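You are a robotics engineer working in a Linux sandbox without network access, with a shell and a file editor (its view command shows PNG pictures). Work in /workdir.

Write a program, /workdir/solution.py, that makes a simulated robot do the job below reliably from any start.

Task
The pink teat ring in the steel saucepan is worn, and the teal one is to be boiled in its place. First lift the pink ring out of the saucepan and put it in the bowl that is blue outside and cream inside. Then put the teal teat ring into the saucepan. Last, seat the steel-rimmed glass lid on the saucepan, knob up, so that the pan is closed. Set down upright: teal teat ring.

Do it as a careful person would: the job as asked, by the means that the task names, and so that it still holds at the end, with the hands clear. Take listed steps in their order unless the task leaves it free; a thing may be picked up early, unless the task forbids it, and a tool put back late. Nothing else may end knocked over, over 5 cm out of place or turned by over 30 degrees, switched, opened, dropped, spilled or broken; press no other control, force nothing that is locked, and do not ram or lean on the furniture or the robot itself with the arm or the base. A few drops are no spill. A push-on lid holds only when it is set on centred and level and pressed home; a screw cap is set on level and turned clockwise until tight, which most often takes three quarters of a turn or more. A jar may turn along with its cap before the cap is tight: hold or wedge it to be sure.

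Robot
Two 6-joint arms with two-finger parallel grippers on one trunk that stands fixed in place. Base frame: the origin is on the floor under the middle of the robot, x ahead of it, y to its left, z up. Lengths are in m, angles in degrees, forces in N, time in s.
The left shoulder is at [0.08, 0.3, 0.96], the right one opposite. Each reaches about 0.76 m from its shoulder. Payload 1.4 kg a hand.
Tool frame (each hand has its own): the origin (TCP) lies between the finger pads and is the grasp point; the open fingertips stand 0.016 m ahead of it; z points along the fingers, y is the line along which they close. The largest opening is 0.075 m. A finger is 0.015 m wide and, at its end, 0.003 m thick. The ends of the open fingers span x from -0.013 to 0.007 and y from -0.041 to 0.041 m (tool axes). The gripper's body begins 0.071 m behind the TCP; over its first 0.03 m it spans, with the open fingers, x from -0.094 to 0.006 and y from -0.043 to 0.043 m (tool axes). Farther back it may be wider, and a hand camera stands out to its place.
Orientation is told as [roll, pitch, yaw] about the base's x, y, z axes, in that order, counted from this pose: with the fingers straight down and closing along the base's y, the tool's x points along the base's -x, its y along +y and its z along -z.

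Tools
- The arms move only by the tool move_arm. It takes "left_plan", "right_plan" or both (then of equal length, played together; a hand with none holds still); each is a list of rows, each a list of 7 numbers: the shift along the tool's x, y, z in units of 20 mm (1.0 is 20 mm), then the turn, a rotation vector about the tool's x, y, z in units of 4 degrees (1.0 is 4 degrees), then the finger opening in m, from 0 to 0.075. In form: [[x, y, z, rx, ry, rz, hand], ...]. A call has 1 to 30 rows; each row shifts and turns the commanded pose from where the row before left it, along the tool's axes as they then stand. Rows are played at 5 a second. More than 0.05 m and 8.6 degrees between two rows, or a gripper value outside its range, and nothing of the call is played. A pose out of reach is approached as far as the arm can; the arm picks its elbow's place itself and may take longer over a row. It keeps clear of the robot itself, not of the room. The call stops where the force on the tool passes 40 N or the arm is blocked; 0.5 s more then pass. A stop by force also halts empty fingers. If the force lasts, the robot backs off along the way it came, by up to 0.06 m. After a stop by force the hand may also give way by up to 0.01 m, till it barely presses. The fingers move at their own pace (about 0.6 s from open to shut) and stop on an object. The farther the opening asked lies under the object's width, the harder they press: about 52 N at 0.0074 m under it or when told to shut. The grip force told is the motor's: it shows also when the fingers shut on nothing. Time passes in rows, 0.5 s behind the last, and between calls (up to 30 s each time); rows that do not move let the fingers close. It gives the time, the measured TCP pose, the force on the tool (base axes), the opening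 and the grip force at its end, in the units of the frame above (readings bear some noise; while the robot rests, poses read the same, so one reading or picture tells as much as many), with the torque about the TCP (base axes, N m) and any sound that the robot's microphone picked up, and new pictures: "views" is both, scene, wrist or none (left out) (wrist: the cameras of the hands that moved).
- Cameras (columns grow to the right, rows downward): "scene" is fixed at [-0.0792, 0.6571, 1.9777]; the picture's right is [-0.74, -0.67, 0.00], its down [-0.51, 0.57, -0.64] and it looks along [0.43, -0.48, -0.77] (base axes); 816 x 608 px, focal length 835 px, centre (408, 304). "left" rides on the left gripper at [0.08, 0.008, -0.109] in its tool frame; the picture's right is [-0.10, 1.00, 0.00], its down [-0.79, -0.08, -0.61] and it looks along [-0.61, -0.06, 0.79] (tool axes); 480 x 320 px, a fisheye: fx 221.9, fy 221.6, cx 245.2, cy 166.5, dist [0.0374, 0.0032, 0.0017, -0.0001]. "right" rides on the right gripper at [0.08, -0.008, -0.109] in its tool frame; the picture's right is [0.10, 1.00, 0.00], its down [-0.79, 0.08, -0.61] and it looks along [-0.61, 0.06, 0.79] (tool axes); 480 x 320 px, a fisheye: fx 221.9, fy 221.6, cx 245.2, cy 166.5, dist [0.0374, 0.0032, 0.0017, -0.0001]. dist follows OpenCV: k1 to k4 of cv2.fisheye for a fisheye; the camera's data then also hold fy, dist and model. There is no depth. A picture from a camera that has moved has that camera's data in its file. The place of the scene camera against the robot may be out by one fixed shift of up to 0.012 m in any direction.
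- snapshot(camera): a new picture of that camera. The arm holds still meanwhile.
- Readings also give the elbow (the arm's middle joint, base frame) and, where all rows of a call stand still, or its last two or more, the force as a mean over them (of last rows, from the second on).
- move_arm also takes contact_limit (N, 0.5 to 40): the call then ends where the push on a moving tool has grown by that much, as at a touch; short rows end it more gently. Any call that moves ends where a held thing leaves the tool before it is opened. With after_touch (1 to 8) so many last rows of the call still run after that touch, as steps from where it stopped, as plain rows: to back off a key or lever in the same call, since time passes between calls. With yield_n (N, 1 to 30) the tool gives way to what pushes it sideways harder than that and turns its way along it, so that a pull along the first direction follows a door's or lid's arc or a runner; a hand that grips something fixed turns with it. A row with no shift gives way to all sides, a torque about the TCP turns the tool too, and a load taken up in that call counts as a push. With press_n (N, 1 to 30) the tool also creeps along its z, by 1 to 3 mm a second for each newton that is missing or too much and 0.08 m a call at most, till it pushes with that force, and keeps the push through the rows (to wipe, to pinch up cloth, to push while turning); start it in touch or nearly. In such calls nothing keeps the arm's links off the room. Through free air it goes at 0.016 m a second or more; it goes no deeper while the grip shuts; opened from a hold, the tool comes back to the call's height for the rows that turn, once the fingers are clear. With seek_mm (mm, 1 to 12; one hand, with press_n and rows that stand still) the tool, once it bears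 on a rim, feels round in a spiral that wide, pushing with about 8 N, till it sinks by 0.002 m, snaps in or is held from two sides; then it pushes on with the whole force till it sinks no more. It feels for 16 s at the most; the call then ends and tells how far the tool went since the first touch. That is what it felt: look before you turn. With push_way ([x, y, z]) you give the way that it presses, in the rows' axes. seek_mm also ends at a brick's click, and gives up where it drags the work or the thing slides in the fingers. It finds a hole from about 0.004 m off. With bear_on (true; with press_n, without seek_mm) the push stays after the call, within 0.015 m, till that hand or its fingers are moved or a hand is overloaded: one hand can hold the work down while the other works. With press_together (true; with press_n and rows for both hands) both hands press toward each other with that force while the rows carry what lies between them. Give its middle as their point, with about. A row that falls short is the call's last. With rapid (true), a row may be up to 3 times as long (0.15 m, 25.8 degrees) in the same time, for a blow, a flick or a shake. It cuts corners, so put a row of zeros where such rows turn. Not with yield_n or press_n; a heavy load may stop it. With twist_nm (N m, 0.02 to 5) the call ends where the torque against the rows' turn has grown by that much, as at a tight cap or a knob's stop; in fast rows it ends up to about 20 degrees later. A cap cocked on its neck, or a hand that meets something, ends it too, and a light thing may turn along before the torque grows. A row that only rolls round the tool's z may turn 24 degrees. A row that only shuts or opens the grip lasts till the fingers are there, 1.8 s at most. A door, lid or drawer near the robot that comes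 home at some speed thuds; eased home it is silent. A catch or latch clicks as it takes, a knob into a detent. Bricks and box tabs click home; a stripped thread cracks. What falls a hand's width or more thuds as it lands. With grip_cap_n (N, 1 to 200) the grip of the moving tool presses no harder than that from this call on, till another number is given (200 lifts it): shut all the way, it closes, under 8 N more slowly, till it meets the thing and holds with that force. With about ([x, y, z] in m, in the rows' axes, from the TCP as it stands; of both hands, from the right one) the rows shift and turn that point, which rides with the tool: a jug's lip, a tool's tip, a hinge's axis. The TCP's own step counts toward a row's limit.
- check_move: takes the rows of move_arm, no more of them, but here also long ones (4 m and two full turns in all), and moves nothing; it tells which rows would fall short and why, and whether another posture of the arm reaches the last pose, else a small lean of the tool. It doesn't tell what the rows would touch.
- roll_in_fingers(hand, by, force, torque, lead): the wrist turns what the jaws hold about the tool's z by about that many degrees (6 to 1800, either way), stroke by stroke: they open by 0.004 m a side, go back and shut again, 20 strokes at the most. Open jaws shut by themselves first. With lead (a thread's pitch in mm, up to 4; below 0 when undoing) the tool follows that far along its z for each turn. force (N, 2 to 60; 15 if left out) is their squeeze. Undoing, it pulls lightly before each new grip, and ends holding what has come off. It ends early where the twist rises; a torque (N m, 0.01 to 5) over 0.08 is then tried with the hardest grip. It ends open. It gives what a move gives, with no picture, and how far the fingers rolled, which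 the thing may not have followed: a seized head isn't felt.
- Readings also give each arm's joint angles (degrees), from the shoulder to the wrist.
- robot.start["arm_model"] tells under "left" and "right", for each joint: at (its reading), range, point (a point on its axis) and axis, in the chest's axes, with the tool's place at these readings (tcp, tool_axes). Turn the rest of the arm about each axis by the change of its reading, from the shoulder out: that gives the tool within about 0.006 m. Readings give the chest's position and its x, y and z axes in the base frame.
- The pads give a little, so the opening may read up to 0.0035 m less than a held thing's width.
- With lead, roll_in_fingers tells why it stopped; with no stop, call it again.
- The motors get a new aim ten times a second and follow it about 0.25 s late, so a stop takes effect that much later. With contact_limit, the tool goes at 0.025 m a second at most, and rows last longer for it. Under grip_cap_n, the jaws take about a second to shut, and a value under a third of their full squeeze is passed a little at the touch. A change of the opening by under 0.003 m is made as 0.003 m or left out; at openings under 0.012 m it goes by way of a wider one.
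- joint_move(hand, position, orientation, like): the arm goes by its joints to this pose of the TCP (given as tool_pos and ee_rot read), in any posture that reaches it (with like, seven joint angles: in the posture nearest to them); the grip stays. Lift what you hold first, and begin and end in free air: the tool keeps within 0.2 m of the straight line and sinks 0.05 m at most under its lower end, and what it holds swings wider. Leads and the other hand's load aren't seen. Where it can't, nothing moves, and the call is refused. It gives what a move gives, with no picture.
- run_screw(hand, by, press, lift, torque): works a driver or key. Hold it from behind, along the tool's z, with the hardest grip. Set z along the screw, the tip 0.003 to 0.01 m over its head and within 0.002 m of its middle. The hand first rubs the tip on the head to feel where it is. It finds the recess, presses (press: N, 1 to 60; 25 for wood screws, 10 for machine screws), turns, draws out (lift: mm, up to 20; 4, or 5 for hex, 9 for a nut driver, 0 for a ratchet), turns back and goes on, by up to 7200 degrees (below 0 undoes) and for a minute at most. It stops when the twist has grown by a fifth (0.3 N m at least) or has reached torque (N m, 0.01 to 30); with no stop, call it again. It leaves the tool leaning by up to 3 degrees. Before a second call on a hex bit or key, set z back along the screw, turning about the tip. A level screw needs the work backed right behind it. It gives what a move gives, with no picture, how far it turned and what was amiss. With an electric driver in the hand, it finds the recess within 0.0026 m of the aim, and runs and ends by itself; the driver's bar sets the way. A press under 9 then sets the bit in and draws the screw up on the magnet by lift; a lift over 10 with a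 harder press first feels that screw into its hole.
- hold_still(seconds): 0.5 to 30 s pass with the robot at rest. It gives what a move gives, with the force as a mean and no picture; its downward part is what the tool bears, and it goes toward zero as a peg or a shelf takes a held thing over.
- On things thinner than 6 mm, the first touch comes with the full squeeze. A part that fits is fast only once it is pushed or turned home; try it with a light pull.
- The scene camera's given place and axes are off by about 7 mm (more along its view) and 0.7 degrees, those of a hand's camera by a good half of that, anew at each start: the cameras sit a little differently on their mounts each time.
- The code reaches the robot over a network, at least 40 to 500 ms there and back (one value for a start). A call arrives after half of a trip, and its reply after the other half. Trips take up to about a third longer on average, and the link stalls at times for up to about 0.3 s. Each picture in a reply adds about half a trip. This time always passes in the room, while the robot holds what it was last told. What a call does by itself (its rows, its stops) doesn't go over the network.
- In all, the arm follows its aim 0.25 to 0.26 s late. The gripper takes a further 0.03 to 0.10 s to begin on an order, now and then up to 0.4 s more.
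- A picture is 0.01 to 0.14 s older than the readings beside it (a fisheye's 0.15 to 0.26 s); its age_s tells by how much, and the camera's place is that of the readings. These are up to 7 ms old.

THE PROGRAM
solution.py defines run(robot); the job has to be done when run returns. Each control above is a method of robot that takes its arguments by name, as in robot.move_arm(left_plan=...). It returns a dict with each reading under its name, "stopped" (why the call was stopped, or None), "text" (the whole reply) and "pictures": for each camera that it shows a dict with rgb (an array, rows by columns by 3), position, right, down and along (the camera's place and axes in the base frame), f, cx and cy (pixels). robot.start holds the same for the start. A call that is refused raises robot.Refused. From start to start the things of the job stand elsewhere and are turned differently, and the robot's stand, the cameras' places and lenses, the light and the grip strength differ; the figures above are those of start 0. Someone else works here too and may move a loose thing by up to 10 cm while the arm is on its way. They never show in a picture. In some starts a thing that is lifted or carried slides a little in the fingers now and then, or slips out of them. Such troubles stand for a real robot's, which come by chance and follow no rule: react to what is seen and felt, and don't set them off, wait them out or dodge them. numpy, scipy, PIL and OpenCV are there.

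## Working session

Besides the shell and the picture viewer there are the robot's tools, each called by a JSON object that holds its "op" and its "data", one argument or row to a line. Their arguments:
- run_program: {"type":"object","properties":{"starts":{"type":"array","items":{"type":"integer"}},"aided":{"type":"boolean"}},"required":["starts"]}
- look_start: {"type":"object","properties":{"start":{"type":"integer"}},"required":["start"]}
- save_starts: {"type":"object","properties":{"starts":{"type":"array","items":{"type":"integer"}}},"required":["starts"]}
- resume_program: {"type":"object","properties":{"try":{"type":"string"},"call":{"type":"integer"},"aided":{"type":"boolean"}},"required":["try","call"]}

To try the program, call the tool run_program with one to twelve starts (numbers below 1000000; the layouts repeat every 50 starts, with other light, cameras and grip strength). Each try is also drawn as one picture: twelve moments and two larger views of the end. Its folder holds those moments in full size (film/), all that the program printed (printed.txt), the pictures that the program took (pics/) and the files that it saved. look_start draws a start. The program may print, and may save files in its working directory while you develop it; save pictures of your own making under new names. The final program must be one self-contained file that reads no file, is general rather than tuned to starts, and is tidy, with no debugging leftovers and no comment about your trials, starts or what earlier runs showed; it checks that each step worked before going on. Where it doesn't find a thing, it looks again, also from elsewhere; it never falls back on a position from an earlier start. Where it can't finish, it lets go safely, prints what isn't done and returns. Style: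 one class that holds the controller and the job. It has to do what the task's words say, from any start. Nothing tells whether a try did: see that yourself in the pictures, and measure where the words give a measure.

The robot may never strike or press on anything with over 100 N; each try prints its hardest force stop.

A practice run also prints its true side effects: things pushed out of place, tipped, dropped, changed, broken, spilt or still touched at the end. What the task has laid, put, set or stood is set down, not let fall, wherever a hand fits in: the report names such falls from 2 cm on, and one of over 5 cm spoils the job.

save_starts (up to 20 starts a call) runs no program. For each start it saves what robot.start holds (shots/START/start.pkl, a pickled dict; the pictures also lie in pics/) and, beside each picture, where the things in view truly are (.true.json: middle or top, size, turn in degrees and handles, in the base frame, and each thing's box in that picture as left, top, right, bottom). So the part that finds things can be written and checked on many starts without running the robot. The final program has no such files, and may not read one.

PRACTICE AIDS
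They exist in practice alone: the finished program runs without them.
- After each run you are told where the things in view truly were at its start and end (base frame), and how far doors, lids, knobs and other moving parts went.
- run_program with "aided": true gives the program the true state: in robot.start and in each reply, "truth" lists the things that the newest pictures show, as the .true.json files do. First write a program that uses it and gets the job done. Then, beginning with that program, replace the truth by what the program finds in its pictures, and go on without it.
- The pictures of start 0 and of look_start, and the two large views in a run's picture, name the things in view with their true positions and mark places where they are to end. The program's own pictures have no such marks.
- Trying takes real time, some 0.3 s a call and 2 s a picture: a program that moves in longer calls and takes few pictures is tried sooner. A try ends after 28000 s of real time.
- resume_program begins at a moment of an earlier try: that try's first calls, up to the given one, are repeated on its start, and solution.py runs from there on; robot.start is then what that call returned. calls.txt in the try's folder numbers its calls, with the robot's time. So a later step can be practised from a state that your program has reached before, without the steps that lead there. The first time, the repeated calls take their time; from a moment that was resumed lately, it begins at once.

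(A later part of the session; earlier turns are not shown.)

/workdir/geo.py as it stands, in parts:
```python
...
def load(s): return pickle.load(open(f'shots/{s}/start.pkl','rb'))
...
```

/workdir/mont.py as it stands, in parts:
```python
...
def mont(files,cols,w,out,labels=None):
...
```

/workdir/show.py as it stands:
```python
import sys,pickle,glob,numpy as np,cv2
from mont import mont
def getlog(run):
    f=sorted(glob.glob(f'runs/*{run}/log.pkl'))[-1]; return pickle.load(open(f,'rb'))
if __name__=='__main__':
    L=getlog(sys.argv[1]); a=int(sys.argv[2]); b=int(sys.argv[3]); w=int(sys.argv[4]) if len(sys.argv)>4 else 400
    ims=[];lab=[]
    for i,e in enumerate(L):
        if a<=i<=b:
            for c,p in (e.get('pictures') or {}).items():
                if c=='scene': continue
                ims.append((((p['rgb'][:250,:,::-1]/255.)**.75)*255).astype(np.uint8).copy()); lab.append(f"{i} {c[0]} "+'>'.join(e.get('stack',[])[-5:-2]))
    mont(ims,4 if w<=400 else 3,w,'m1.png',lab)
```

{"op": "run_program", "data": {
  "starts": [1003,1008,1013,1019,1025,1030,1036,1041,1047,1055,1070,1083]
}}

```text
start 1003: the program ran to its end; ended at 205 s after 115 calls; force stops 0; side effects: none; picture: runs/035_start1003/film.png
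truly, at the start (base frame, m): teat ring middle [0.5, 0.08, 0.881], turned -90.0 degrees; cereal bowl middle [0.447, -0.253, 0.884], turned 177.0 degrees; teat ring middle [0.704, 0.226, 0.876], turned 159.0 degrees; saucepan middle [0.583, 0.08, 0.899], turned 0.0 degrees; saucepan lid middle [0.449, 0.336, 0.879], turned -51.0 degrees; top drawer middle [0.549, 0.247, 0.706], slid to 0.0 (shut 0.0, open 0.38); kitchen scale tare button middle [0.632, -0.329, 0.869], slid to -0.0 (shut 0.0, open 0.002); kitchen scale middle [0.715, -0.27, 0.859], turned -87.0 degrees; pan cupboard left door middle [0.369, -0.236, 0.454], turned to 0.0 degrees (shut 0.0, open 100.0)
truly, at the end (base frame, m): teat ring middle [0.449, -0.256, 0.884], turned -124.0 degrees; cereal bowl middle [0.447, -0.253, 0.884], turned 177.0 degrees; teat ring middle [0.498, 0.08, 0.881], turned 140.0 degrees; saucepan middle [0.583, 0.08, 0.899], turned 0.0 degrees; saucepan lid middle [0.501, 0.079, 0.965], turned -83.0 degrees; kitchen scale tare button middle [0.632, -0.329, 0.869], slid to -0.0 (shut 0.0, open 0.002)
truly, parts that move: top drawer slides from 0 (shut) to 380 (open) mm: 0 at the start, 0 to 0 on the way, 0 at the end; kitchen scale tare button slides from 0 (shut) to 2 (open) mm: -0 at the start, -0 to -0 on the way, -0 at the end; pan cupboard left door turns from 0 (shut) to 100 (open) degrees: 0 at the start, 0 to 0 on the way, 0 at the end; microwave door turns from 0 (shut) to 100 (open) degrees: 0 at the start, 0 to 0 on the way, 0 at the end; kettle switch turns from 0 (shut) to 14 (open) degrees: 0 at the start, 0 to 0 on the way, 0 at the end; middle drawer slides from 0 (shut) to 380 (open) mm: 0 at the start, 0 to 0 on the way, 0 at the end

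start 1008: the program ran to its end; ended at 217 s after 152 calls; force stops 0; side effects: none; picture: runs/035_start1008/film.png
truly, at the start (base frame, m): teat ring middle [0.5, -0.02, 0.881], turned -90.0 degrees; cereal bowl middle [0.473, -0.3, 0.884], turned -130.0 degrees; teat ring middle [0.717, 0.117, 0.876], turned 160.0 degrees; saucepan middle [0.583, -0.02, 0.899], turned 0.0 degrees; saucepan lid middle [0.501, 0.254, 0.879], turned -148.0 degrees; top drawer middle [0.549, 0.147, 0.706], slid to 0.0 (shut 0.0, open 0.38); teat cover middle [0.637, 0.533, 0.875], turned -90.0 degrees; kitchen scale tare button middle [0.632, -0.429, 0.869], slid to -0.0 (shut 0.0, open 0.002); spare teat cover middle [0.8, 0.2, 0.875], turned -90.0 degrees; kitchen scale middle [0.715, -0.37, 0.859], turned -87.0 degrees; pan cupboard left door middle [0.369, -0.336, 0.454], turned to 0.0 degrees (shut 0.0, open 100.0)
truly, at the end (base frame, m): teat ring middle [0.474, -0.299, 0.884], turned -123.0 degrees; cereal bowl middle [0.473, -0.3, 0.884], turned -130.0 degrees; teat ring middle [0.495, -0.015, 0.881], turned 142.0 degrees; saucepan middle [0.583, -0.02, 0.899], turned 0.0 degrees; saucepan lid middle [0.5, -0.021, 0.966], turned -171.0 degrees; kitchen scale tare button middle [0.632, -0.429, 0.869], slid to -0.0 (shut 0.0, open 0.002)
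truly, parts that move: top drawer slides from 0 (shut) to 380 (open) mm: 0 at the start, 0 to 0 on the way, 0 at the end; kitchen scale tare button slides from 0 (shut) to 2 (open) mm: -0 at the start, -0 to -0 on the way, -0 at the end; pan cupboard left door turns from 0 (shut) to 100 (open) degrees: 0 at the start, 0 to 0 on the way, 0 at the end; microwave door turns from 0 (shut) to 100 (open) degrees: 0 at the start, 0 to 0 on the way, 0 at the end; kettle switch turns from 0 (shut) to 14 (open) degrees: 0 at the start, 0 to 0 on the way, 0 at the end; middle drawer slides from 0 (shut) to 380 (open) mm: 0 at the start, 0 to 0 on the way, 0 at the end

start 1013: the program ran to its end; ended at 325 s after 170 calls; force stops 0; side effects: none; picture: runs/035_start1013/film.png
truly, at the start (base frame, m): teat ring middle [0.55, 0.03, 0.881], turned -90.0 degrees; cereal bowl middle [0.541, -0.344, 0.884], turned -93.0 degrees; teat ring middle [0.782, 0.23, 0.876], turned -57.0 degrees; saucepan middle [0.633, 0.03, 0.899], turned 0.0 degrees; saucepan lid middle [0.548, 0.348, 0.879], turned 71.0 degrees; top drawer middle [0.599, 0.197, 0.706], slid to 0.0 (shut 0.0, open 0.38); kitchen scale tare button middle [0.682, -0.379, 0.869], slid to -0.0 (shut 0.0, open 0.002); kitchen scale middle [0.765, -0.32, 0.859], turned -87.0 degrees; teat cover middle [0.687, 0.583, 0.875], turned -90.0 degrees; pan cupboard left door middle [0.419, -0.286, 0.454], turned to 0.0 degrees (shut 0.0, open 100.0)
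truly, at the end (base frame, m): teat ring middle [0.548, -0.345, 0.884], turned -128.0 degrees; cereal bowl middle [0.541, -0.344, 0.884], turned -93.0 degrees; teat ring middle [0.542, 0.035, 0.881], turned -73.0 degrees; saucepan middle [0.633, 0.03, 0.899], turned 0.0 degrees; saucepan lid middle [0.55, 0.031, 0.966], turned 38.0 degrees
truly, parts that move: top drawer slides from 0 (shut) to 380 (open) mm: 0 at the start, 0 to 0 on the way, 0 at the end; kitchen scale tare button slides from 0 (shut) to 2 (open) mm: -0 at the start, -0 to -0 on the way, -0 at the end; pan cupboard left door turns from 0 (shut) to 100 (open) degrees: 0 at the start, 0 to 0 on the way, 0 at the end; microwave door turns from 0 (shut) to 100 (open) degrees: 0 at the start, 0 to 0 on the way, 0 at the end; kettle switch turns from 0 (shut) to 14 (open) degrees: 0 at the start, 0 to 0 on the way, 0 at the end; kettle lid turns from 0 (shut) to 85 (open) degrees: -0 at the start, -0 to -0 on the way, -0 at the end
The teal ring is not in the fingers any more.
The teal ring is not in the fingers any more.

start 1019: the program ran to its end; ended at 173 s after 110 calls; force stops 0; side effects: none; picture: runs/035_start1019/film.png
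truly, at the start (base frame, m): teat ring middle [0.5, 0.03, 0.881], turned -90.0 degrees; cereal bowl middle [0.444, -0.274, 0.884], turned 165.0 degrees; teat ring middle [0.726, 0.257, 0.876], turned -18.0 degrees; saucepan middle [0.583, 0.03, 0.899], turned 0.0 degrees; saucepan lid middle [0.403, 0.251, 0.879], turned -107.0 degrees; top drawer middle [0.549, 0.197, 0.706], slid to 0.0 (shut 0.0, open 0.38); kitchen scale tare button middle [0.632, -0.379, 0.869], slid to -0.0 (shut 0.0, open 0.002); kitchen scale middle [0.715, -0.32, 0.859], turned -87.0 degrees; pan cupboard left door middle [0.369, -0.286, 0.454], turned to 0.0 degrees (shut 0.0, open 100.0); teat cover middle [0.637, 0.583, 0.875], turned -90.0 degrees
truly, at the end (base frame, m): teat ring middle [0.445, -0.275, 0.884], turned -125.0 degrees; cereal bowl middle [0.444, -0.274, 0.884], turned 165.0 degrees; teat ring middle [0.496, 0.039, 0.881], turned -48.0 degrees; saucepan middle [0.583, 0.03, 0.899], turned 0.0 degrees; saucepan lid middle [0.5, 0.029, 0.965], turned -131.0 degrees; kitchen scale tare button middle [0.632, -0.379, 0.869], slid to -0.0 (shut 0.0, open 0.002)
truly, parts that move: top drawer slides from 0 (shut) to 380 (open) mm: 0 at the start, 0 to 0 on the way, 0 at the end; kitchen scale tare button slides from 0 (shut) to 2 (open) mm: -0 at the start, -0 to -0 on the way, -0 at the end; pan cupboard left door turns from 0 (shut) to 100 (open) degrees: 0 at the start, 0 to 0 on the way, 0 at the end; microwave door turns from 0 (shut) to 100 (open) degrees: 0 at the start, 0 to 0 on the way, 0 at the end; kettle switch turns from 0 (shut) to 14 (open) degrees: 0 at the start, 0 to 0 on the way, 0 at the end; kettle lid turns from 0 (shut) to 85 (open) degrees: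 -0 at the start, -0 to -0 on the way, -0 at the end

start 1025: the program ran to its end; ended at 169 s after 115 calls; force stops 0; side effects: none; picture: runs/035_start1025/film.png
truly, at the start (base frame, m): teat ring middle [0.5, -0.07, 0.881], turned -90.0 degrees; cereal bowl middle [0.497, -0.323, 0.884], turned -88.0 degrees; teat ring middle [0.691, 0.079, 0.876], turned 70.0 degrees; saucepan middle [0.583, -0.07, 0.899], turned 0.0 degrees; saucepan lid middle [0.424, 0.257, 0.879], turned -121.0 degrees; top drawer middle [0.549, 0.097, 0.706], slid to 0.0 (shut 0.0, open 0.38); kitchen scale tare button middle [0.632, -0.479, 0.869], slid to -0.0 (shut 0.0, open 0.002); teat cover middle [0.637, 0.483, 0.875], turned -90.0 degrees; kitchen scale middle [0.715, -0.42, 0.859], turned -87.0 degrees; pan cupboard left door middle [0.369, -0.386, 0.454], turned to 0.0 degrees (shut 0.0, open 100.0)
truly, at the end (base frame, m): teat ring middle [0.501, -0.324, 0.884], turned -121.0 degrees; cereal bowl middle [0.497, -0.323, 0.884], turned -88.0 degrees; teat ring middle [0.499, -0.068, 0.881], turned 49.0 degrees; saucepan middle [0.583, -0.07, 0.899], turned 0.0 degrees; saucepan lid middle [0.5, -0.071, 0.965], turned -154.0 degrees; kitchen scale tare button middle [0.632, -0.479, 0.869], slid to -0.0 (shut 0.0, open 0.002); teat cover middle [0.637, 0.483, 0.875], turned -90.0 degrees
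truly, parts that move: top drawer slides from 0 (shut) to 380 (open) mm: 0 at the start, 0 to 0 on the way, 0 at the end; kitchen scale tare button slides from 0 (shut) to 2 (open) mm: -0 at the start, -0 to -0 on the way, -0 at the end; pan cupboard left door turns from 0 (shut) to 100 (open) degrees: 0 at the start, 0 to 0 on the way, 0 at the end; kettle switch turns from 0 (shut) to 14 (open) degrees: 0 at the start, 0 to 0 on the way, 0 at the end; middle drawer slides from 0 (shut) to 380 (open) mm: 0 at the start, 0 to 0 on the way, 0 at the end

start 1030: the program ran to its end; ended at 180 s after 121 calls; force stops 0; side effects: none; picture: runs/035_start1030/film.png
truly, at the start (base frame, m): teat ring middle [0.5, -0.02, 0.881], turned -90.0 degrees; cereal bowl middle [0.457, -0.247, 0.884], turned 174.0 degrees; teat ring middle [0.689, 0.163, 0.876], turned -134.0 degrees; saucepan middle [0.583, -0.02, 0.899], turned 0.0 degrees; saucepan lid middle [0.42, 0.214, 0.879], turned -2.0 degrees; top drawer middle [0.549, 0.147, 0.706], slid to 0.0 (shut 0.0, open 0.38); teat cover middle [0.637, 0.533, 0.875], turned -90.0 degrees; kitchen scale middle [0.715, -0.37, 0.859], turned -87.0 degrees; pan cupboard left door middle [0.369, -0.336, 0.454], turned to 0.0 degrees (shut 0.0, open 100.0)
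truly, at the end (base frame, m): teat ring middle [0.455, -0.246, 0.884], turned -115.0 degrees; cereal bowl middle [0.457, -0.247, 0.884], turned 173.0 degrees; teat ring middle [0.5, -0.018, 0.881], turned -156.0 degrees; saucepan middle [0.583, -0.02, 0.899], turned 0.0 degrees; saucepan lid middle [0.501, -0.02, 0.966], turned -25.0 degrees
truly, parts that move: top drawer slides from 0 (shut) to 380 (open) mm: 0 at the start, 0 to 0 on the way, 0 at the end; pan cupboard left door turns from 0 (shut) to 100 (open) degrees: 0 at the start, 0 to 0 on the way, 0 at the end; kitchen scale tare button slides from 0 (shut) to 2 (open) mm: -0 at the start, -0 to -0 on the way, -0 at the end; kettle switch turns from 0 (shut) to 14 (open) degrees: 0 at the start, 0 to 0 on the way, 0 at the end; middle drawer slides from 0 (shut) to 380 (open) mm: 0 at the start, 0 to 0 on the way, 0 at the end

start 1036: the program ran to its end; ended at 171 s after 115 calls; force stops 0; side effects: none; picture: runs/035_start1036/film.png
truly, at the start (base frame, m): teat ring middle [0.5, 0.03, 0.881], turned -90.0 degrees; cereal bowl middle [0.435, -0.275, 0.884], turned 145.0 degrees; teat ring middle [0.695, 0.297, 0.876], turned 98.0 degrees; saucepan middle [0.583, 0.03, 0.899], turned 0.0 degrees; saucepan lid middle [0.538, 0.343, 0.879], turned 96.0 degrees; top drawer middle [0.549, 0.197, 0.706], slid to 0.0 (shut 0.0, open 0.38); kitchen scale tare button middle [0.632, -0.379, 0.869], slid to -0.0 (shut 0.0, open 0.002); teat cover middle [0.637, 0.583, 0.875], turned -90.0 degrees; spare teat cover middle [0.8, 0.25, 0.875], turned -90.0 degrees; kitchen scale middle [0.715, -0.32, 0.859], turned -87.0 degrees; pan cupboard left door middle [0.369,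 -0.286, 0.454], turned to 0.0 degrees (shut 0.0, open 100.0); middle drawer middle [0.539, 0.197, 0.478], slid to 0.0 (shut 0.0, open 0.38)
truly, at the end (base frame, m): teat ring middle [0.437, -0.274, 0.884], turned -123.0 degrees; cereal bowl middle [0.435, -0.275, 0.884], turned 145.0 degrees; teat ring middle [0.496, 0.031, 0.881], turned 64.0 degrees; saucepan middle [0.583, 0.03, 0.899], turned 0.0 degrees; saucepan lid middle [0.501, 0.03, 0.966], turned 60.0 degrees; kitchen scale tare button middle [0.632, -0.379, 0.869], slid to -0.0 (shut 0.0, open 0.002)
truly, parts that move: top drawer slides from 0 (shut) to 380 (open) mm: 0 at the start, 0 to 0 on the way, 0 at the end; kitchen scale tare button slides from 0 (shut) to 2 (open) mm: -0 at the start, -0 to -0 on the way, -0 at the end; pan cupboard left door turns from 0 (shut) to 100 (open) degrees: 0 at the start, 0 to 0 on the way, 0 at the end; middle drawer slides from 0 (shut) to 380 (open) mm: 0 at the start, 0 to 0 on the way, 0 at the end; microwave door turns from 0 (shut) to 100 (open) degrees: 0 at the start, 0 to 0 on the way, 0 at the end; kettle lid turns from 0 (shut) to 85 (open) degrees: -0 at the start, -0 to -0 on the way, -0 at the end; kettle switch turns from 0 (shut) to 14 (open) degrees: 0 at the start, 0 to 0 on the way, 0 at the end

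start 1041: the program ran to its end; ended at 172 s after 110 calls; force stops 0; side effects: none; picture: runs/035_start1041/film.png
truly, at the start (base frame, m): teat ring middle [0.5, 0.03, 0.881], turned -90.0 degrees; cereal bowl middle [0.493, -0.182, 0.884], turned -178.0 degrees; teat ring middle [0.755, 0.17, 0.876], turned -120.0 degrees; saucepan middle [0.583, 0.03, 0.899], turned 0.0 degrees; saucepan lid middle [0.573, 0.38, 0.879], turned 35.0 degrees; top drawer middle [0.549, 0.197, 0.706], slid to 0.0 (shut 0.0, open 0.38); kitchen scale tare button middle [0.632, -0.379, 0.869], slid to -0.0 (shut 0.0, open 0.002); teat cover middle [0.637, 0.583, 0.875], turned -90.0 degrees; spare teat cover middle [0.8, 0.25, 0.875], turned -90.0 degrees; kitchen scale middle [0.715, -0.32, 0.859], turned -87.0 degrees; pan cupboard left door middle [0.369, -0.286, 0.454], turned to 0.0 degrees (shut 0.0, open 100.0); middle drawer middle [0.539, 0.197, 0.478], slid to 0.0 (shut 0.0, open 0.38)
truly, at the end (base frame, m): teat ring middle [0.496, -0.181, 0.884], turned -112.0 degrees; cereal bowl middle [0.493, -0.182, 0.884], turned -178.0 degrees; teat ring middle [0.493, 0.033, 0.881], turned -140.0 degrees; saucepan middle [0.583, 0.03, 0.899], turned 0.0 degrees; saucepan lid middle [0.501, 0.03, 0.966], turned -7.0 degrees; kitchen scale tare button middle [0.632, -0.379, 0.869], slid to -0.0 (shut 0.0, open 0.002)
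truly, parts that move: top drawer slides from 0 (shut) to 380 (open) mm: 0 at the start, 0 to 0 on the way, 0 at the end; kitchen scale tare button slides from 0 (shut) to 2 (open) mm: -0 at the start, -0 to -0 on the way, -0 at the end; pan cupboard left door turns from 0 (shut) to 100 (open) degrees: 0 at the start, 0 to 0 on the way, 0 at the end; middle drawer slides from 0 (shut) to 380 (open) mm: 0 at the start, 0 to 0 on the way, 0 at the end; kettle switch turns from 0 (shut) to 14 (open) degrees: 0 at the start, 0 to 0 on the way, 0 at the end; kettle lid turns from 0 (shut) to 85 (open) degrees: -0 at the start, -0 to -0 on the way, -0 at the end

start 1047: the program ran to its end; ended at 167 s after 112 calls; force stops 0; side effects: none; picture: runs/035_start1047/film.png
truly, at the start (base frame, m): teat ring middle [0.55, 0.03, 0.881], turned -90.0 degrees; cereal bowl middle [0.471, -0.307, 0.884], turned -54.0 degrees; teat ring middle [0.764, 0.223, 0.876], turned -166.0 degrees; saucepan middle [0.633, 0.03, 0.899], turned 0.0 degrees; saucepan lid middle [0.601, 0.355, 0.879], turned 157.0 degrees; top drawer middle [0.599, 0.197, 0.706], slid to 0.0 (shut 0.0, open 0.38); kitchen scale tare button middle [0.682, -0.379, 0.869], slid to -0.0 (shut 0.0, open 0.002); teat cover middle [0.687, 0.583, 0.875], turned -90.0 degrees; pan cupboard left door middle [0.419, -0.286, 0.454], turned to 0.0 degrees (shut 0.0, open 100.0)
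truly, at the end (base frame, m): teat ring middle [0.472, -0.306, 0.884], turned -124.0 degrees; cereal bowl middle [0.471, -0.307, 0.884], turned -54.0 degrees; teat ring middle [0.545, 0.031, 0.881], turned 169.0 degrees; saucepan middle [0.633, 0.03, 0.899], turned 0.0 degrees; saucepan lid middle [0.551, 0.029, 0.965], turned 123.0 degrees
truly, parts that move: top drawer slides from 0 (shut) to 380 (open) mm: 0 at the start, 0 to 0 on the way, 0 at the end; kitchen scale tare button slides from 0 (shut) to 2 (open) mm: -0 at the start, -0 to -0 on the way, -0 at the end; pan cupboard left door turns from 0 (shut) to 100 (open) degrees: 0 at the start, 0 to 0 on the way, 0 at the end; microwave door turns from 0 (shut) to 100 (open) degrees: 0 at the start, 0 to 0 on the way, 0 at the end; kettle switch turns from 0 (shut) to 14 (open) degrees: 0 at the start, 0 to 0 on the way, 0 at the end; kettle lid turns from 0 (shut) to 85 (open) degrees: -0 at the start, -0 to -0 on the way, -0 at the end

start 1055: the program ran to its end; ended at 194 s after 116 calls; force stops 0; side effects: none; picture: runs/035_start1055/film.png
truly, at the start (base frame, m): teat ring middle [0.55, 0.08, 0.881], turned -90.0 degrees; cereal bowl middle [0.465, -0.27, 0.884], turned 75.0 degrees; teat ring middle [0.718, 0.251, 0.876], turned -14.0 degrees; saucepan middle [0.633, 0.08, 0.899], turned 0.0 degrees; saucepan lid middle [0.547, 0.371, 0.879], turned -111.0 degrees; top drawer middle [0.599, 0.247, 0.706], slid to 0.0 (shut 0.0, open 0.38); kitchen scale tare button middle [0.682, -0.329, 0.869], slid to -0.0 (shut 0.0, open 0.002); teat cover middle [0.687, 0.633, 0.875], turned -90.0 degrees; pan cupboard left door middle [0.419, -0.236, 0.454], turned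 to 0.0 degrees (shut 0.0, open 100.0)
truly, at the end (base frame, m): teat ring middle [0.472, -0.267, 0.884], turned -123.0 degrees; cereal bowl middle [0.465, -0.27, 0.884], turned 75.0 degrees; teat ring middle [0.551, 0.083, 0.881], turned -34.0 degrees; saucepan middle [0.633, 0.08, 0.899], turned 0.0 degrees; saucepan lid middle [0.55, 0.081, 0.966], turned -144.0 degrees
truly, parts that move: top drawer slides from 0 (shut) to 380 (open) mm: 0 at the start, 0 to 0 on the way, 0 at the end; kitchen scale tare button slides from 0 (shut) to 2 (open) mm: -0 at the start, -0 to -0 on the way, -0 at the end; pan cupboard left door turns from 0 (shut) to 100 (open) degrees: 0 at the start, 0 to 0 on the way, 0 at the end; microwave door turns from 0 (shut) to 100 (open) degrees: 0 at the start, 0 to 0 on the way, 0 at the end; kettle switch turns from 0 (shut) to 14 (open) degrees: 0 at the start, 0 to 0 on the way, 0 at the end; middle drawer slides from 0 (shut) to 380 (open) mm: 0 at the start, 0 to 0 on the way, 0 at the end; kettle lid turns from 0 (shut) to 85 (open) degrees: -0 at the start, -0 to -0 on the way, -0 at the end

start 1070: the program ran to its end; ended at 219 s after 137 calls; force stops 0; side effects: none; picture: runs/035_start1070/film.png
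truly, at the start (base frame, m): teat ring middle [0.5, -0.02, 0.881], turned -90.0 degrees; cereal bowl middle [0.446, -0.213, 0.884], turned 97.0 degrees; teat ring middle [0.674, 0.182, 0.876], turned 111.0 degrees; saucepan middle [0.583, -0.02, 0.899], turned 0.0 degrees; saucepan lid middle [0.454, 0.291, 0.879], turned 139.0 degrees; top drawer middle [0.549, 0.147, 0.706], slid to 0.0 (shut 0.0, open 0.38); kitchen scale tare button middle [0.632, -0.429, 0.869], slid to -0.0 (shut 0.0, open 0.002); teat cover middle [0.637, 0.533, 0.875], turned -90.0 degrees; kitchen scale middle [0.715, -0.37, 0.859], turned -87.0 degrees; pan cupboard left door middle [0.369, -0.336, 0.454], turned to 0.0 degrees (shut 0.0, open 100.0)
truly, at the end (base frame, m): teat ring middle [0.447, -0.214, 0.884], turned -109.0 degrees; cereal bowl middle [0.446, -0.213, 0.884], turned 97.0 degrees; teat ring middle [0.497, -0.02, 0.881], turned 88.0 degrees; saucepan middle [0.583, -0.02, 0.899], turned 0.0 degrees; saucepan lid middle [0.5, -0.021, 0.965], turned 103.0 degrees; kitchen scale tare button middle [0.632, -0.429, 0.869], slid to -0.0 (shut 0.0, open 0.002)
truly, parts that move: top drawer slides from 0 (shut) to 380 (open) mm: 0 at the start, 0 to 0 on the way, 0 at the end; kitchen scale tare button slides from 0 (shut) to 2 (open) mm: -0 at the start, -0 to -0 on the way, -0 at the end; pan cupboard left door turns from 0 (shut) to 100 (open) degrees: 0 at the start, 0 to 0 on the way, 0 at the end; kettle switch turns from 0 (shut) to 14 (open) degrees: 0 at the start, 0 to 0 on the way, 0 at the end; middle drawer slides from 0 (shut) to 380 (open) mm: 0 at the start, 0 to 0 on the way, 0 at the end
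The glass lid is not in the fingers any more.

start 1083: the program ran to its end; ended at 162 s after 111 calls; force stops 0; side effects: none; picture: runs/035_start1083/film.png
truly, at the start (base frame, m): teat ring middle [0.5, 0.03, 0.881], turned -90.0 degrees; cereal bowl middle [0.403, -0.212, 0.884], turned 48.0 degrees; teat ring middle [0.678, 0.276, 0.876], turned -139.0 degrees; saucepan middle [0.583, 0.03, 0.899], turned 0.0 degrees; saucepan lid middle [0.504, 0.293, 0.879], turned -180.0 degrees; kitchen scale tare button middle [0.632, -0.379, 0.869], slid to -0.0 (shut 0.0, open 0.002); kitchen scale middle [0.715, -0.32, 0.859], turned -87.0 degrees; measuring jug middle [0.83, -0.197, 0.922], turned -90.0 degrees; teat cover middle [0.637, 0.583, 0.875], turned -90.0 degrees; microwave door middle [0.668, -0.634, 0.991], turned to 0.0 degrees (shut 0.0, open 100.0); spare teat cover middle [0.8, 0.25, 0.875], turned -90.0 degrees
truly, at the end (base frame, m): teat ring middle [0.405, -0.212, 0.884], turned -112.0 degrees; cereal bowl middle [0.403, -0.212, 0.884], turned 48.0 degrees; teat ring middle [0.499, 0.029, 0.881], turned -173.0 degrees; saucepan middle [0.583, 0.03, 0.899], turned 0.0 degrees; saucepan lid middle [0.5, 0.03, 0.965], turned 149.0 degrees; kitchen scale tare button middle [0.632, -0.379, 0.869], slid to -0.0 (shut 0.0, open 0.002)
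truly, parts that move: kitchen scale tare button slides from 0 (shut) to 2 (open) mm: -0 at the start, -0 to -0 on the way, -0 at the end; microwave door turns from 0 (shut) to 100 (open) degrees: 0 at the start, 0 to 0 on the way, 0 at the end; top drawer slides from 0 (shut) to 380 (open) mm: 0 at the start, 0 to 0 on the way, 0 at the end; kettle switch turns from 0 (shut) to 14 (open) degrees: 0 at the start, 0 to 0 on the way, 0 at the end; kettle lid turns from 0 (shut) to 85 (open) degrees: -0 at the start, -0 to -0 on the way, -0 at the end; middle drawer slides from 0 (shut) to 380 (open) mm: 0 at the start, 0 to 0 on the way, 0 at the end
```

View /workdir/runs/035_start1013/film.png

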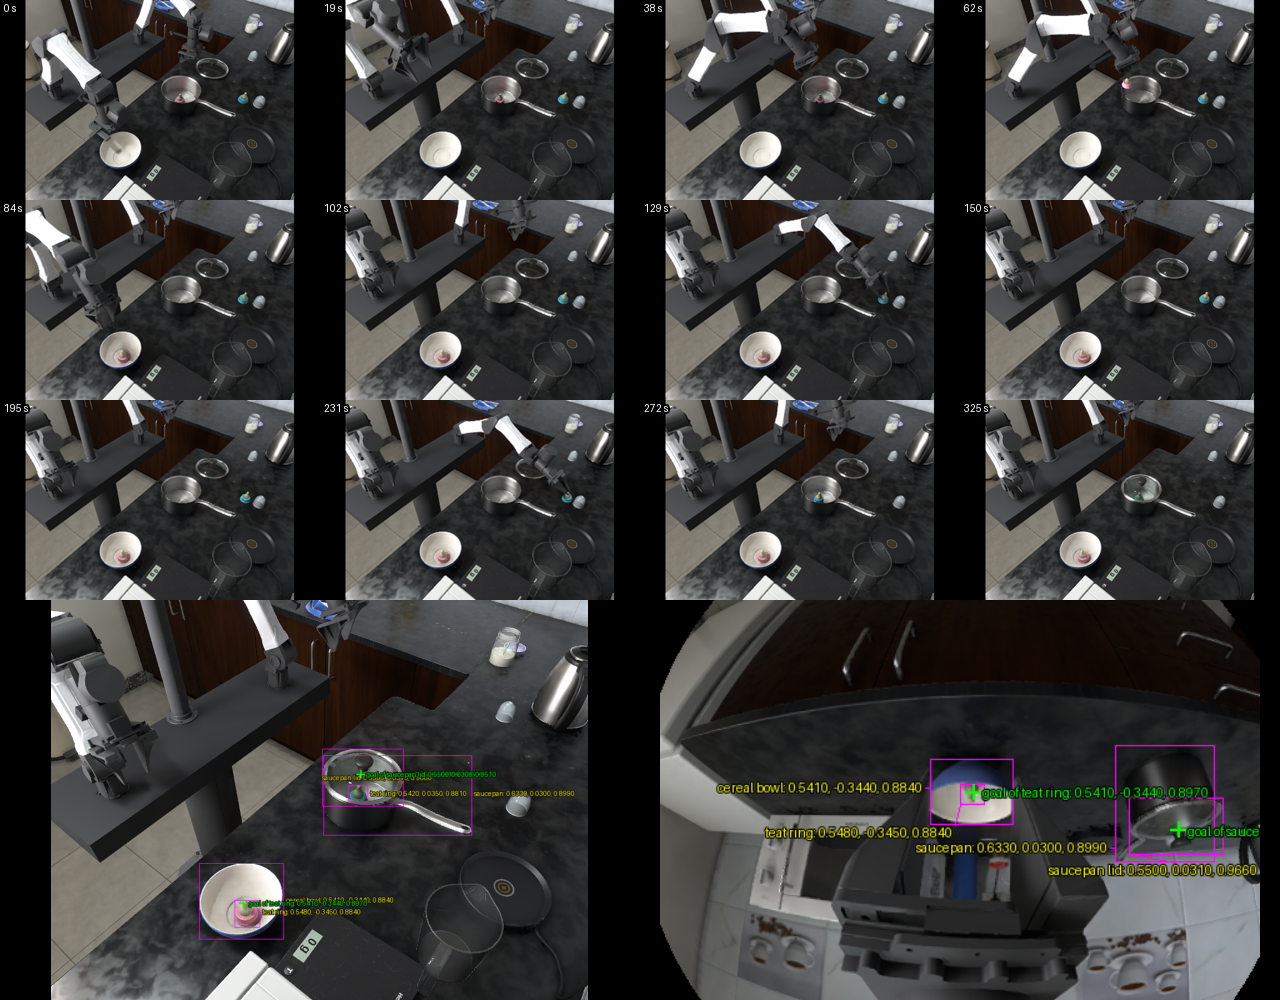

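```bash
cd /workdir && cat mont.py | head -40; ls runs/035_start1013/pics | grep png | tr '\n' ' '; echo; sed -n 55,140p runs/035_start1013/calls.txt | tr '\n' ';'; echo; ls runs/035_start1070/pics | grep png | tr '\n' ' '
```

```text
import sys,cv2,numpy as np
def mont(files,cols,w,out,labels=None):
    ims=[]
    for i,f in enumerate(files):
        im=cv2.imread(f) if isinstance(f,str) else f
        h=int(im.shape[0]*w/im.shape[1])
        im=cv2.resize(im,(w,h),interpolation=cv2.INTER_AREA if w<im.shape[1] else cv2.INTER_CUBIC)
        if labels is not None: cv2.putText(im,str(labels[i]),(4,16),cv2.FONT_HERSHEY_SIMPLEX,0.5,(0,255,255),1)
        ims.append(im)
    H=max(i.shape[0] for i in ims)
    ims=[np.pad(i,((0,H-i.shape[0]),(0,0),(0,0))) for i in ims]
    while len(ims)%cols: ims.append(np.zeros_like(ims[0]))
    cv2.imwrite(out,np.vstack([np.hstack(ims[i:i+cols]) for i in range(0,len(ims),cols)]))
if __name__=='__main__':
    ss=sys.argv[1:]
    mont([f'shots/{s}/pics/000_scene.png' for s in ss],3,612,'m.png',ss)
000_left.png 000_right.png 000_scene.png 006_scene.png 008_left.png 013_right.png 017_right.png 018_right.png 021_right.png 022_right.png 024_right.png 028_right.png 031_right.png 033_right.png 036_right.png 039_right.png 041_right.png 044_right.png 047_right.png 050_right.png 059_right.png 060_right.png 066_left.png 067_left.png 070_left.png 071_left.png 075_left.png 076_left.png 080_left.png 082_left.png 085_left.png 087_left.png 090_left.png 092_left.png 095_left.png 101_scene.png 103_left.png 104_left.png 108_left.png 110_left.png 112_left.png 115_left.png 117_left.png 119_left.png 122_left.png 128_scene.png 130_left.png 131_left.png 135_left.png 137_left.png 139_left.png 142_left.png 144_left.png 146_left.png 148_left.png 151_left.png 153_left.png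 155_left.png 158_left.png 160_left.png 168_left.png 169_left.png 172_left.png 176_left.png 178_left.png 180_left.png 182_left.png 185_left.png 187_left.png 189_left.png 192_left.png 194_left.png 202_left.png 204_left.png 
55 106.4 s move_arm;56 108.6 s move_arm;57 109.7 s move_arm;58 111.2 s move_arm;59 114.6 s move_arm;60 116.6 s move_arm;61 117.7 s move_arm;62 119.7 s move_arm;63 120.8 s move_arm;64 122.8 s move_arm;65 124.0 s move_arm;66 125.7 s move_arm;67 126.9 s move_arm;68 128.6 s move_arm;69 129.8 s move_arm;70 131.3 s move_arm;71 132.5 s move_arm;72 136.9 s move_arm;73 138.1 s move_arm;74 140.6 s move_arm;75 143.5 s move_arm;76 145.1 s move_arm;77 149.5 s move_arm;78 150.0 s snapshot;79 153.8 s move_arm;80 155.0 s move_arm;81 156.6 s move_arm;82 160.1 s move_arm;83 162.1 s move_arm;84 163.3 s move_arm;85 165.3 s move_arm;86 166.5 s move_arm;87 168.5 s move_arm;88 169.6 s move_arm;89 171.3 s move_arm;90 172.5 s move_arm;91 174.2 s move_arm;92 175.4 s move_arm;93 176.9 s move_arm;94 178.1 s move_arm;95 182.3 s move_arm;96 183.5 s move_arm;97 185.5 s move_arm;98 188.7 s move_arm;99 190.2 s move_arm;100 194.6 s move_arm;101 195.1 s snapshot;102 199.1 s move_arm;103 200.3 s move_arm;104 201.8 s move_arm;105 205.5 s move_arm;106 207.5 s move_arm;107 208.6 s move_arm;108 210.6 s move_arm;109 211.8 s move_arm;110 213.8 s move_arm;111 214.9 s move_arm;112 216.6 s move_arm;113 217.8 s move_arm;114 219.5 s move_arm;115 220.7 s move_arm;116 222.2 s move_arm;117 223.4 s move_arm;118 224.9 s move_arm;119 226.1 s move_arm;120 230.5 s move_arm;121 231.7 s move_arm;122 235.0 s move_arm;123 236.1 s move_arm;124 241.0 s move_arm;125 242.2 s move_arm;126 244.2 s move_arm;127 245.4 s move_arm;128 247.3 s move_arm;129 248.5 s move_arm;130 250.2 s move_arm;131 251.8 s move_arm;132 253.6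 s move_arm;133 256.4 s move_arm;134 258.0 s move_arm;135 259.8 s move_arm;136 261.0 s move_arm;137 264.3 s move_arm;138 268.0 s move_arm;139 271.0 s move_arm;140 272.2 s move_arm;
000_left.png 000_right.png 000_scene.png 006_scene.png 008_left.png 012_right.png 016_right.png 017_right.png 020_right.png 021_right.png 023_right.png 027_right.png 029_right.png 032_right.png 034_right.png 037_right.png 040_right.png 042_right.png 045_right.png 047_right.png 050_right.png 057_right.png 059_right.png 064_left.png 065_left.png 068_left.png 069_left.png 073_left.png 074_left.png 078_left.png 080_left.png 083_left.png 085_left.png 087_left.png 090_left.png 092_left.png 095_left.png 097_left.png 100_left.png 102_left.png 109_left.png 110_left.png 114_left.png 118_left.png 120_left.png 123_left.png 125_left.png 127_left.png 131_left.png 134_scene.png 136_left.png 137_left.png 140_left.png 143_left.png 145_left.png 147_left.png 149_left.png 152_left.png 154_left.png 163_left.png 
```

```bash
cd /workdir && python - <<'E'
from mont import mont
d='runs/035_start1013/pics/'
n=['085','087','090','092','095','103','115','117','119','122','130','142','144','146','148','151','153']
mont([d+k+'_left.png' for k in n],4,400,'m_1013.png',n)
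d='runs/035_start1070/pics/';e='runs/034_start812/pics/'
f=[d+k for k in ['125_left.png','127_left.png','131_left.png','136_left.png']]+[e+k for k in ['121_left.png','123_left.png','127_left.png','133_left.png']]
mont(f,4,400,'m_lid.png',[x[9:] for x in f])
E
sed -n 100,112p runs/035_start1070/calls.txt
```

```text
100 160.2 s move_arm
101 161.2 s move_arm
102 164.0 s move_arm
103 165.0 s move_arm
104 168.2 s move_arm
105 169.6 s move_arm
106 170.5 s move_arm
107 172.3 s move_arm
108 174.5 s move_arm
109 174.8 s snapshot
110 176.8 s move_arm
111 177.8 s move_arm
112 178.8 s move_arm
```

View /workdir/m_1013.png

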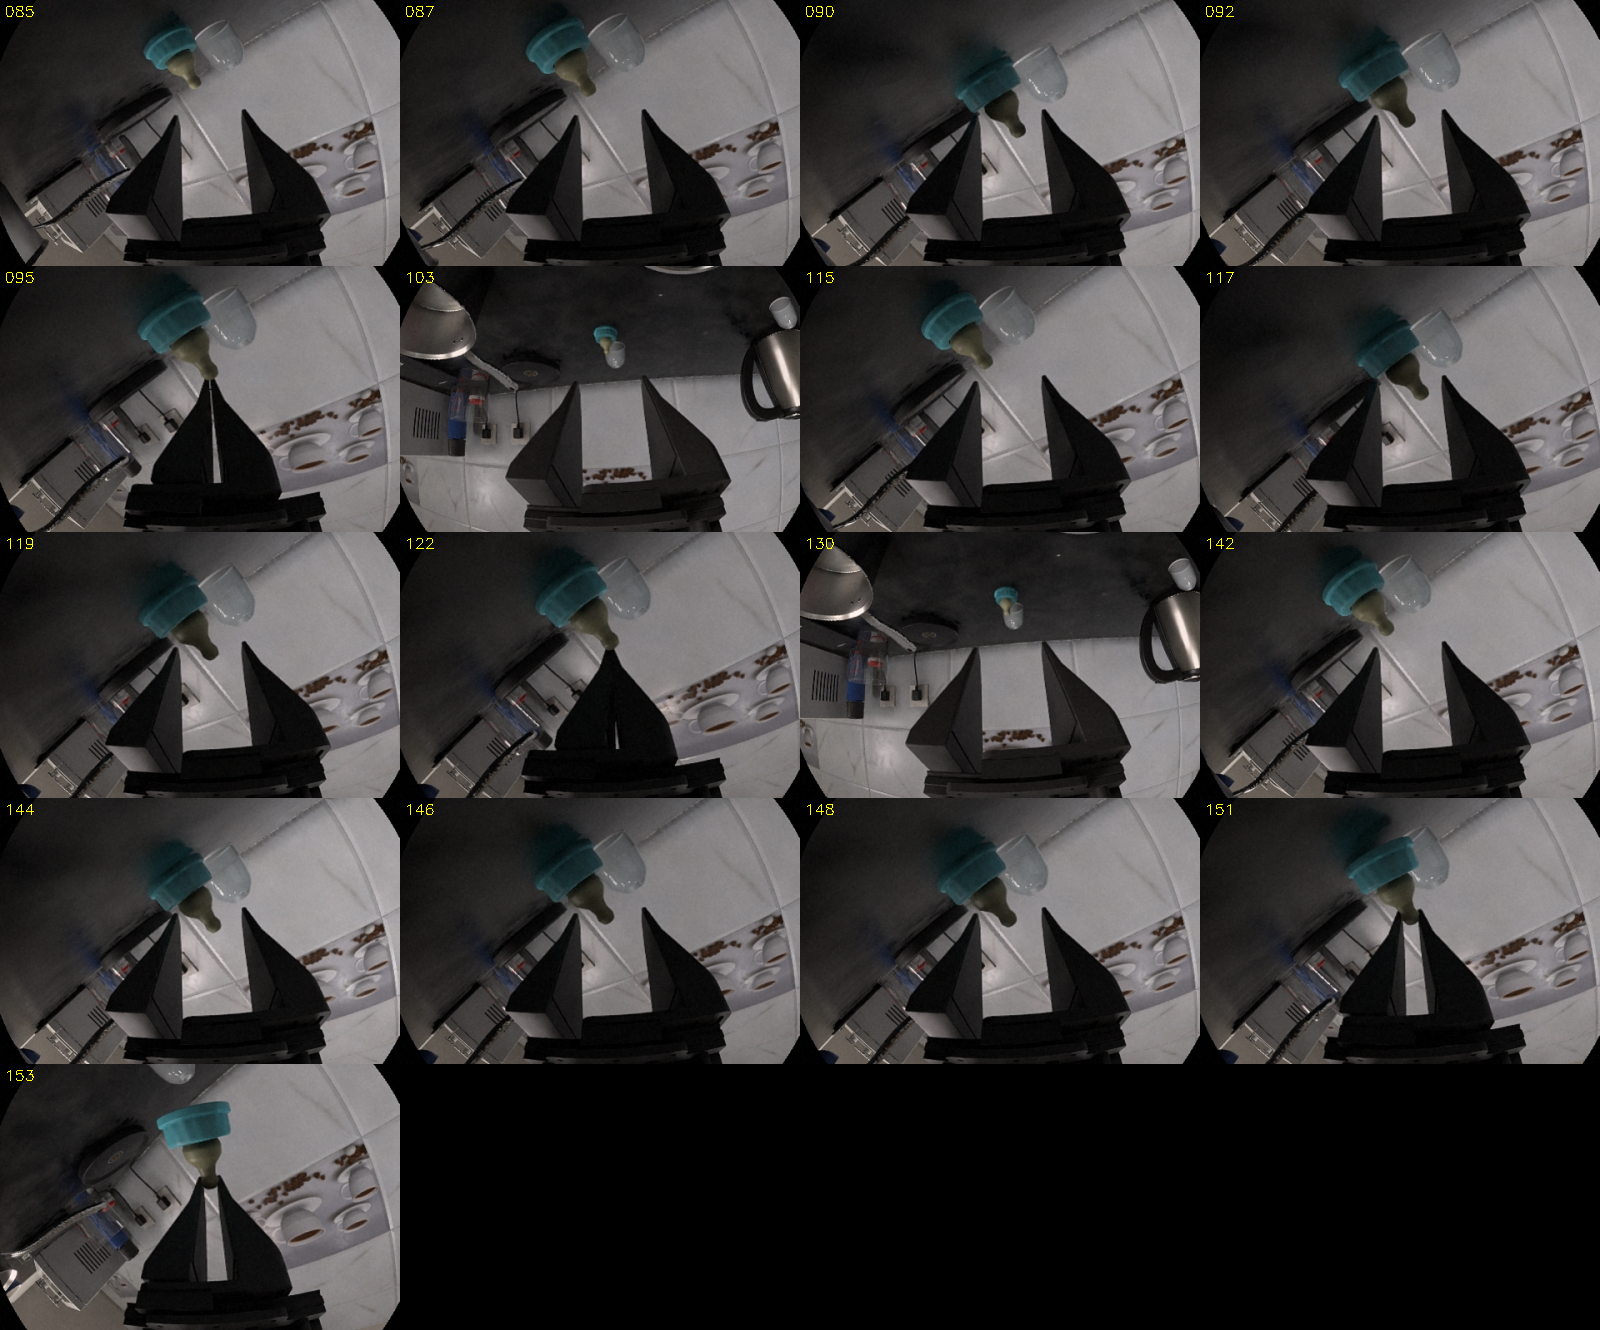

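View /workdir/m_lid.png

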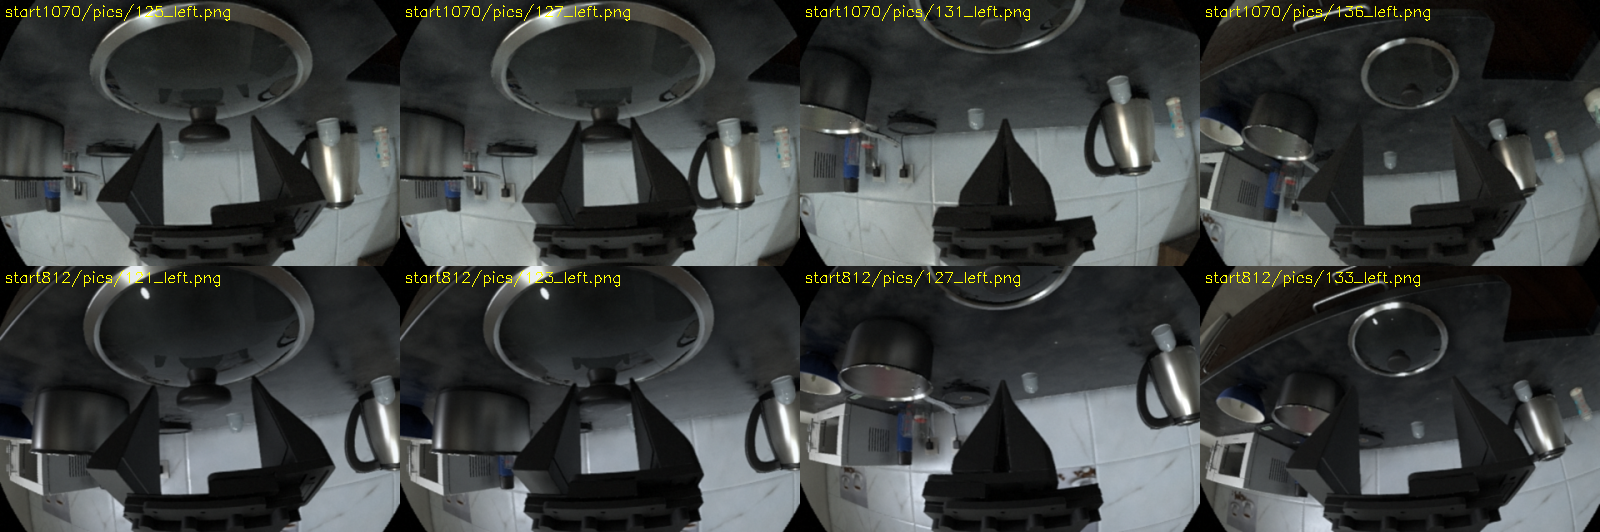

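```bash
cd /workdir && cat wrapper.py; cat dev.py; cat replay.py; cat runs/035_start1013/pics/092_left.json; ls runs/035_start1013/pics | grep -v png | head -5
```

```text
import sys; sys.path.insert(0,'/workdir')
import importlib,final,dev,os,json; importlib.reload(final); importlib.reload(dev)
import contextlib,traceback
def run(robot):
    r=dev.Spy(robot); J=r.job=final.TeatRingSwap(r)
    n=os.getcwd().split('start')[-1].split('_')[0].split('/')[0]
    blind=json.load(open('/workdir/blind.json')).get(n)
    if blind:   # practice: the fixed camera does not show these things
        import numpy as np
        ov=final.TeatRingSwap.overview
        class K(final.TeatRingSwap):
            def overview(s):
                v=ov(s); v['fixed']=True; return v
            def see_rim(s,v,name,*a,**k): return False if v.get('fixed') and name in blind else super().see_rim(v,name,*a,**k)
            def see_ring(s,v,name,*a,**k): return False if v.get('fixed') and name in blind else super().see_ring(v,name,*a,**k)
        J=r.job=K(r)
    with open('out.txt','w') as f, contextlib.redirect_stdout(f):
        try: J.run()
        except Exception: print(traceback.format_exc())
        finally: r.save()
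import pickle,sys,os,json,traceback,numpy as np
class Spy:
    """wraps the robot and logs every call; can open the fingers mid-move to practise the recovery from a slip"""
    def __init__(s,robot):
        s.r=robot; s.start=robot.start; s.Refused=robot.Refused; s.log=[dict(robot.start,call='start')]; s.job=None
        n=os.getcwd().split('start')[-1].split('_')[0].split('/')[0]
        s.drop=json.load(open('/workdir/drops.json')).get(n)
    def __getattr__(s,n):
        f=getattr(s.r,n)
        def g(**k):
            j=s.job
            fr=[x.name for x in traceback.extract_stack() if x.filename.endswith(('job.py','final.py'))]
            key=[a for a in k if a.endswith('_plan')]
            if s.drop and n=='move_arm' and j.held and j.held[0]==s.drop[0] and s.drop[1] in fr and 'move' in fr and len(k[key[0]])>3:
                rows=np.array(k[key[0]]); way=np.cumsum(np.linalg.norm(rows[:,:3],axis=1)); i=int(np.searchsorted(way,s.drop[2]*way[-1]))
                rows=rows[:i+1]; rows[-1,:6]*=1-(way[i]-s.drop[2]*way[-1])/max(np.linalg.norm(rows[-1,:3]),1e-6)
                f(**{key[0]:rows.tolist()+[[0]*6+[.075 if s.drop[0]=='lid' else .03]]*3}); r=dict(f(**{key[0]:[[0]*7]*4}),stopped='forced: the held thing left the tool')
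                print('NOTE forced drop',s.drop,r[key[0][:-5]+'_tool_pos']); s.drop=None
            else: r=f(**k)
            e=dict(r,call=n,args=k,stack=fr)
            if j is not None: e['job']=pickle.loads(pickle.dumps({a:b for a,b in j.__dict__.items() if a not in('robot','state','dbg')}))
            s.log.append(e)
            if r.get('stopped'): print('STOPPED',len(s.log)-1,r['stopped'])
            if r.get('pictures') and r.get('truth') and j is not None and s.verbose:
                print('   #%d'%(len(s.log)-1),'; '.join('%s t%d'%(np.round(x['centre'],3),x['tilt']) for x in r['truth'] if x['name'] in('teat ring','saucepan lid') and x['tilt']>3))
            return r
        return g
    verbose=False
    def save(s): pickle.dump(s.log,open('log.pkl','wb'))
import pickle,copy,numpy as np
from job import *
from show import getlog
class R: pass
def at(L,i):
    r=R(); r.start=L[0]; J=TeatRingSwap(r); J.__dict__.update(copy.deepcopy(L[i]['job'])); J.state=L[i]; J.play=lambda *a,**k:None
    return J
{"position": [0.6761, 0.3044, 0.8751], "right": [0.3955, 0.7128, 0.5792], "down": [-0.4278, -0.415, 0.8029], "along": [0.8127, -0.5654, 0.1409], "f": 221.9, "cx": 245.2, "cy": 166.5, "fy": 221.6, "dist": [0.0374, 0.0032, 0.0017, -0.0001], "model": "fisheye", "age_s": 0.244}000_left.json
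000_right.json
000_scene.json
006_scene.json
008_left.json
```

```bash
cd /workdir && cp final.py final_v1.py && echo '{}' > blind.json && echo '{}' > drops.json && cp wrapper.py solution.py && cat show.py | head -30; python - <<'E'
import json,glob,numpy as np
for s in range(50):
    try:
        t=json.load(open(f'shots/{s}/pics/000_scene.true.json'))
    except Exception as e:
        print(s,'-'); continue
    th=t if isinstance(t,list) else t.get('things',t)
    r=[x for x in th if x['name']=='teat ring']
    r=max(r,key=lambda x:x['centre'][1])
    c=np.array(r['centre']); d=np.hypot(c[0]-.06,c[1]-.3)
    if d>.69: print(s,c,round(d,3))
E
```

```text
import sys,pickle,glob,numpy as np,cv2
from mont import mont
def getlog(run):
    f=sorted(glob.glob(f'runs/*{run}/log.pkl'))[-1]; return pickle.load(open(f,'rb'))
if __name__=='__main__':
    L=getlog(sys.argv[1]); a=int(sys.argv[2]); b=int(sys.argv[3]); w=int(sys.argv[4]) if len(sys.argv)>4 else 400
    ims=[];lab=[]
    for i,e in enumerate(L):
        if a<=i<=b:
            for c,p in (e.get('pictures') or {}).items():
                if c=='scene': continue
                ims.append((((p['rgb'][:250,:,::-1]/255.)**.75)*255).astype(np.uint8).copy()); lab.append(f"{i} {c[0]} "+'>'.join(e.get('stack',[])[-5:-2]))
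    mont(ims,4 if w<=400 else 3,w,'m1.png',lab)
0 [0.802 0.216 0.876] 0.747
13 [0.782 0.23  0.876] 0.725
17 [0.762 0.122 0.876] 0.724
24 [0.777 0.219 0.876] 0.722
32 [0.779 0.182 0.876] 0.729
34 [0.757 0.166 0.876] 0.71
37 [0.781 0.13  0.876] 0.741
38 [0.787 0.214 0.876] 0.732
41 [0.755 0.17  0.876] 0.707
47 [0.764 0.223 0.876] 0.708
```

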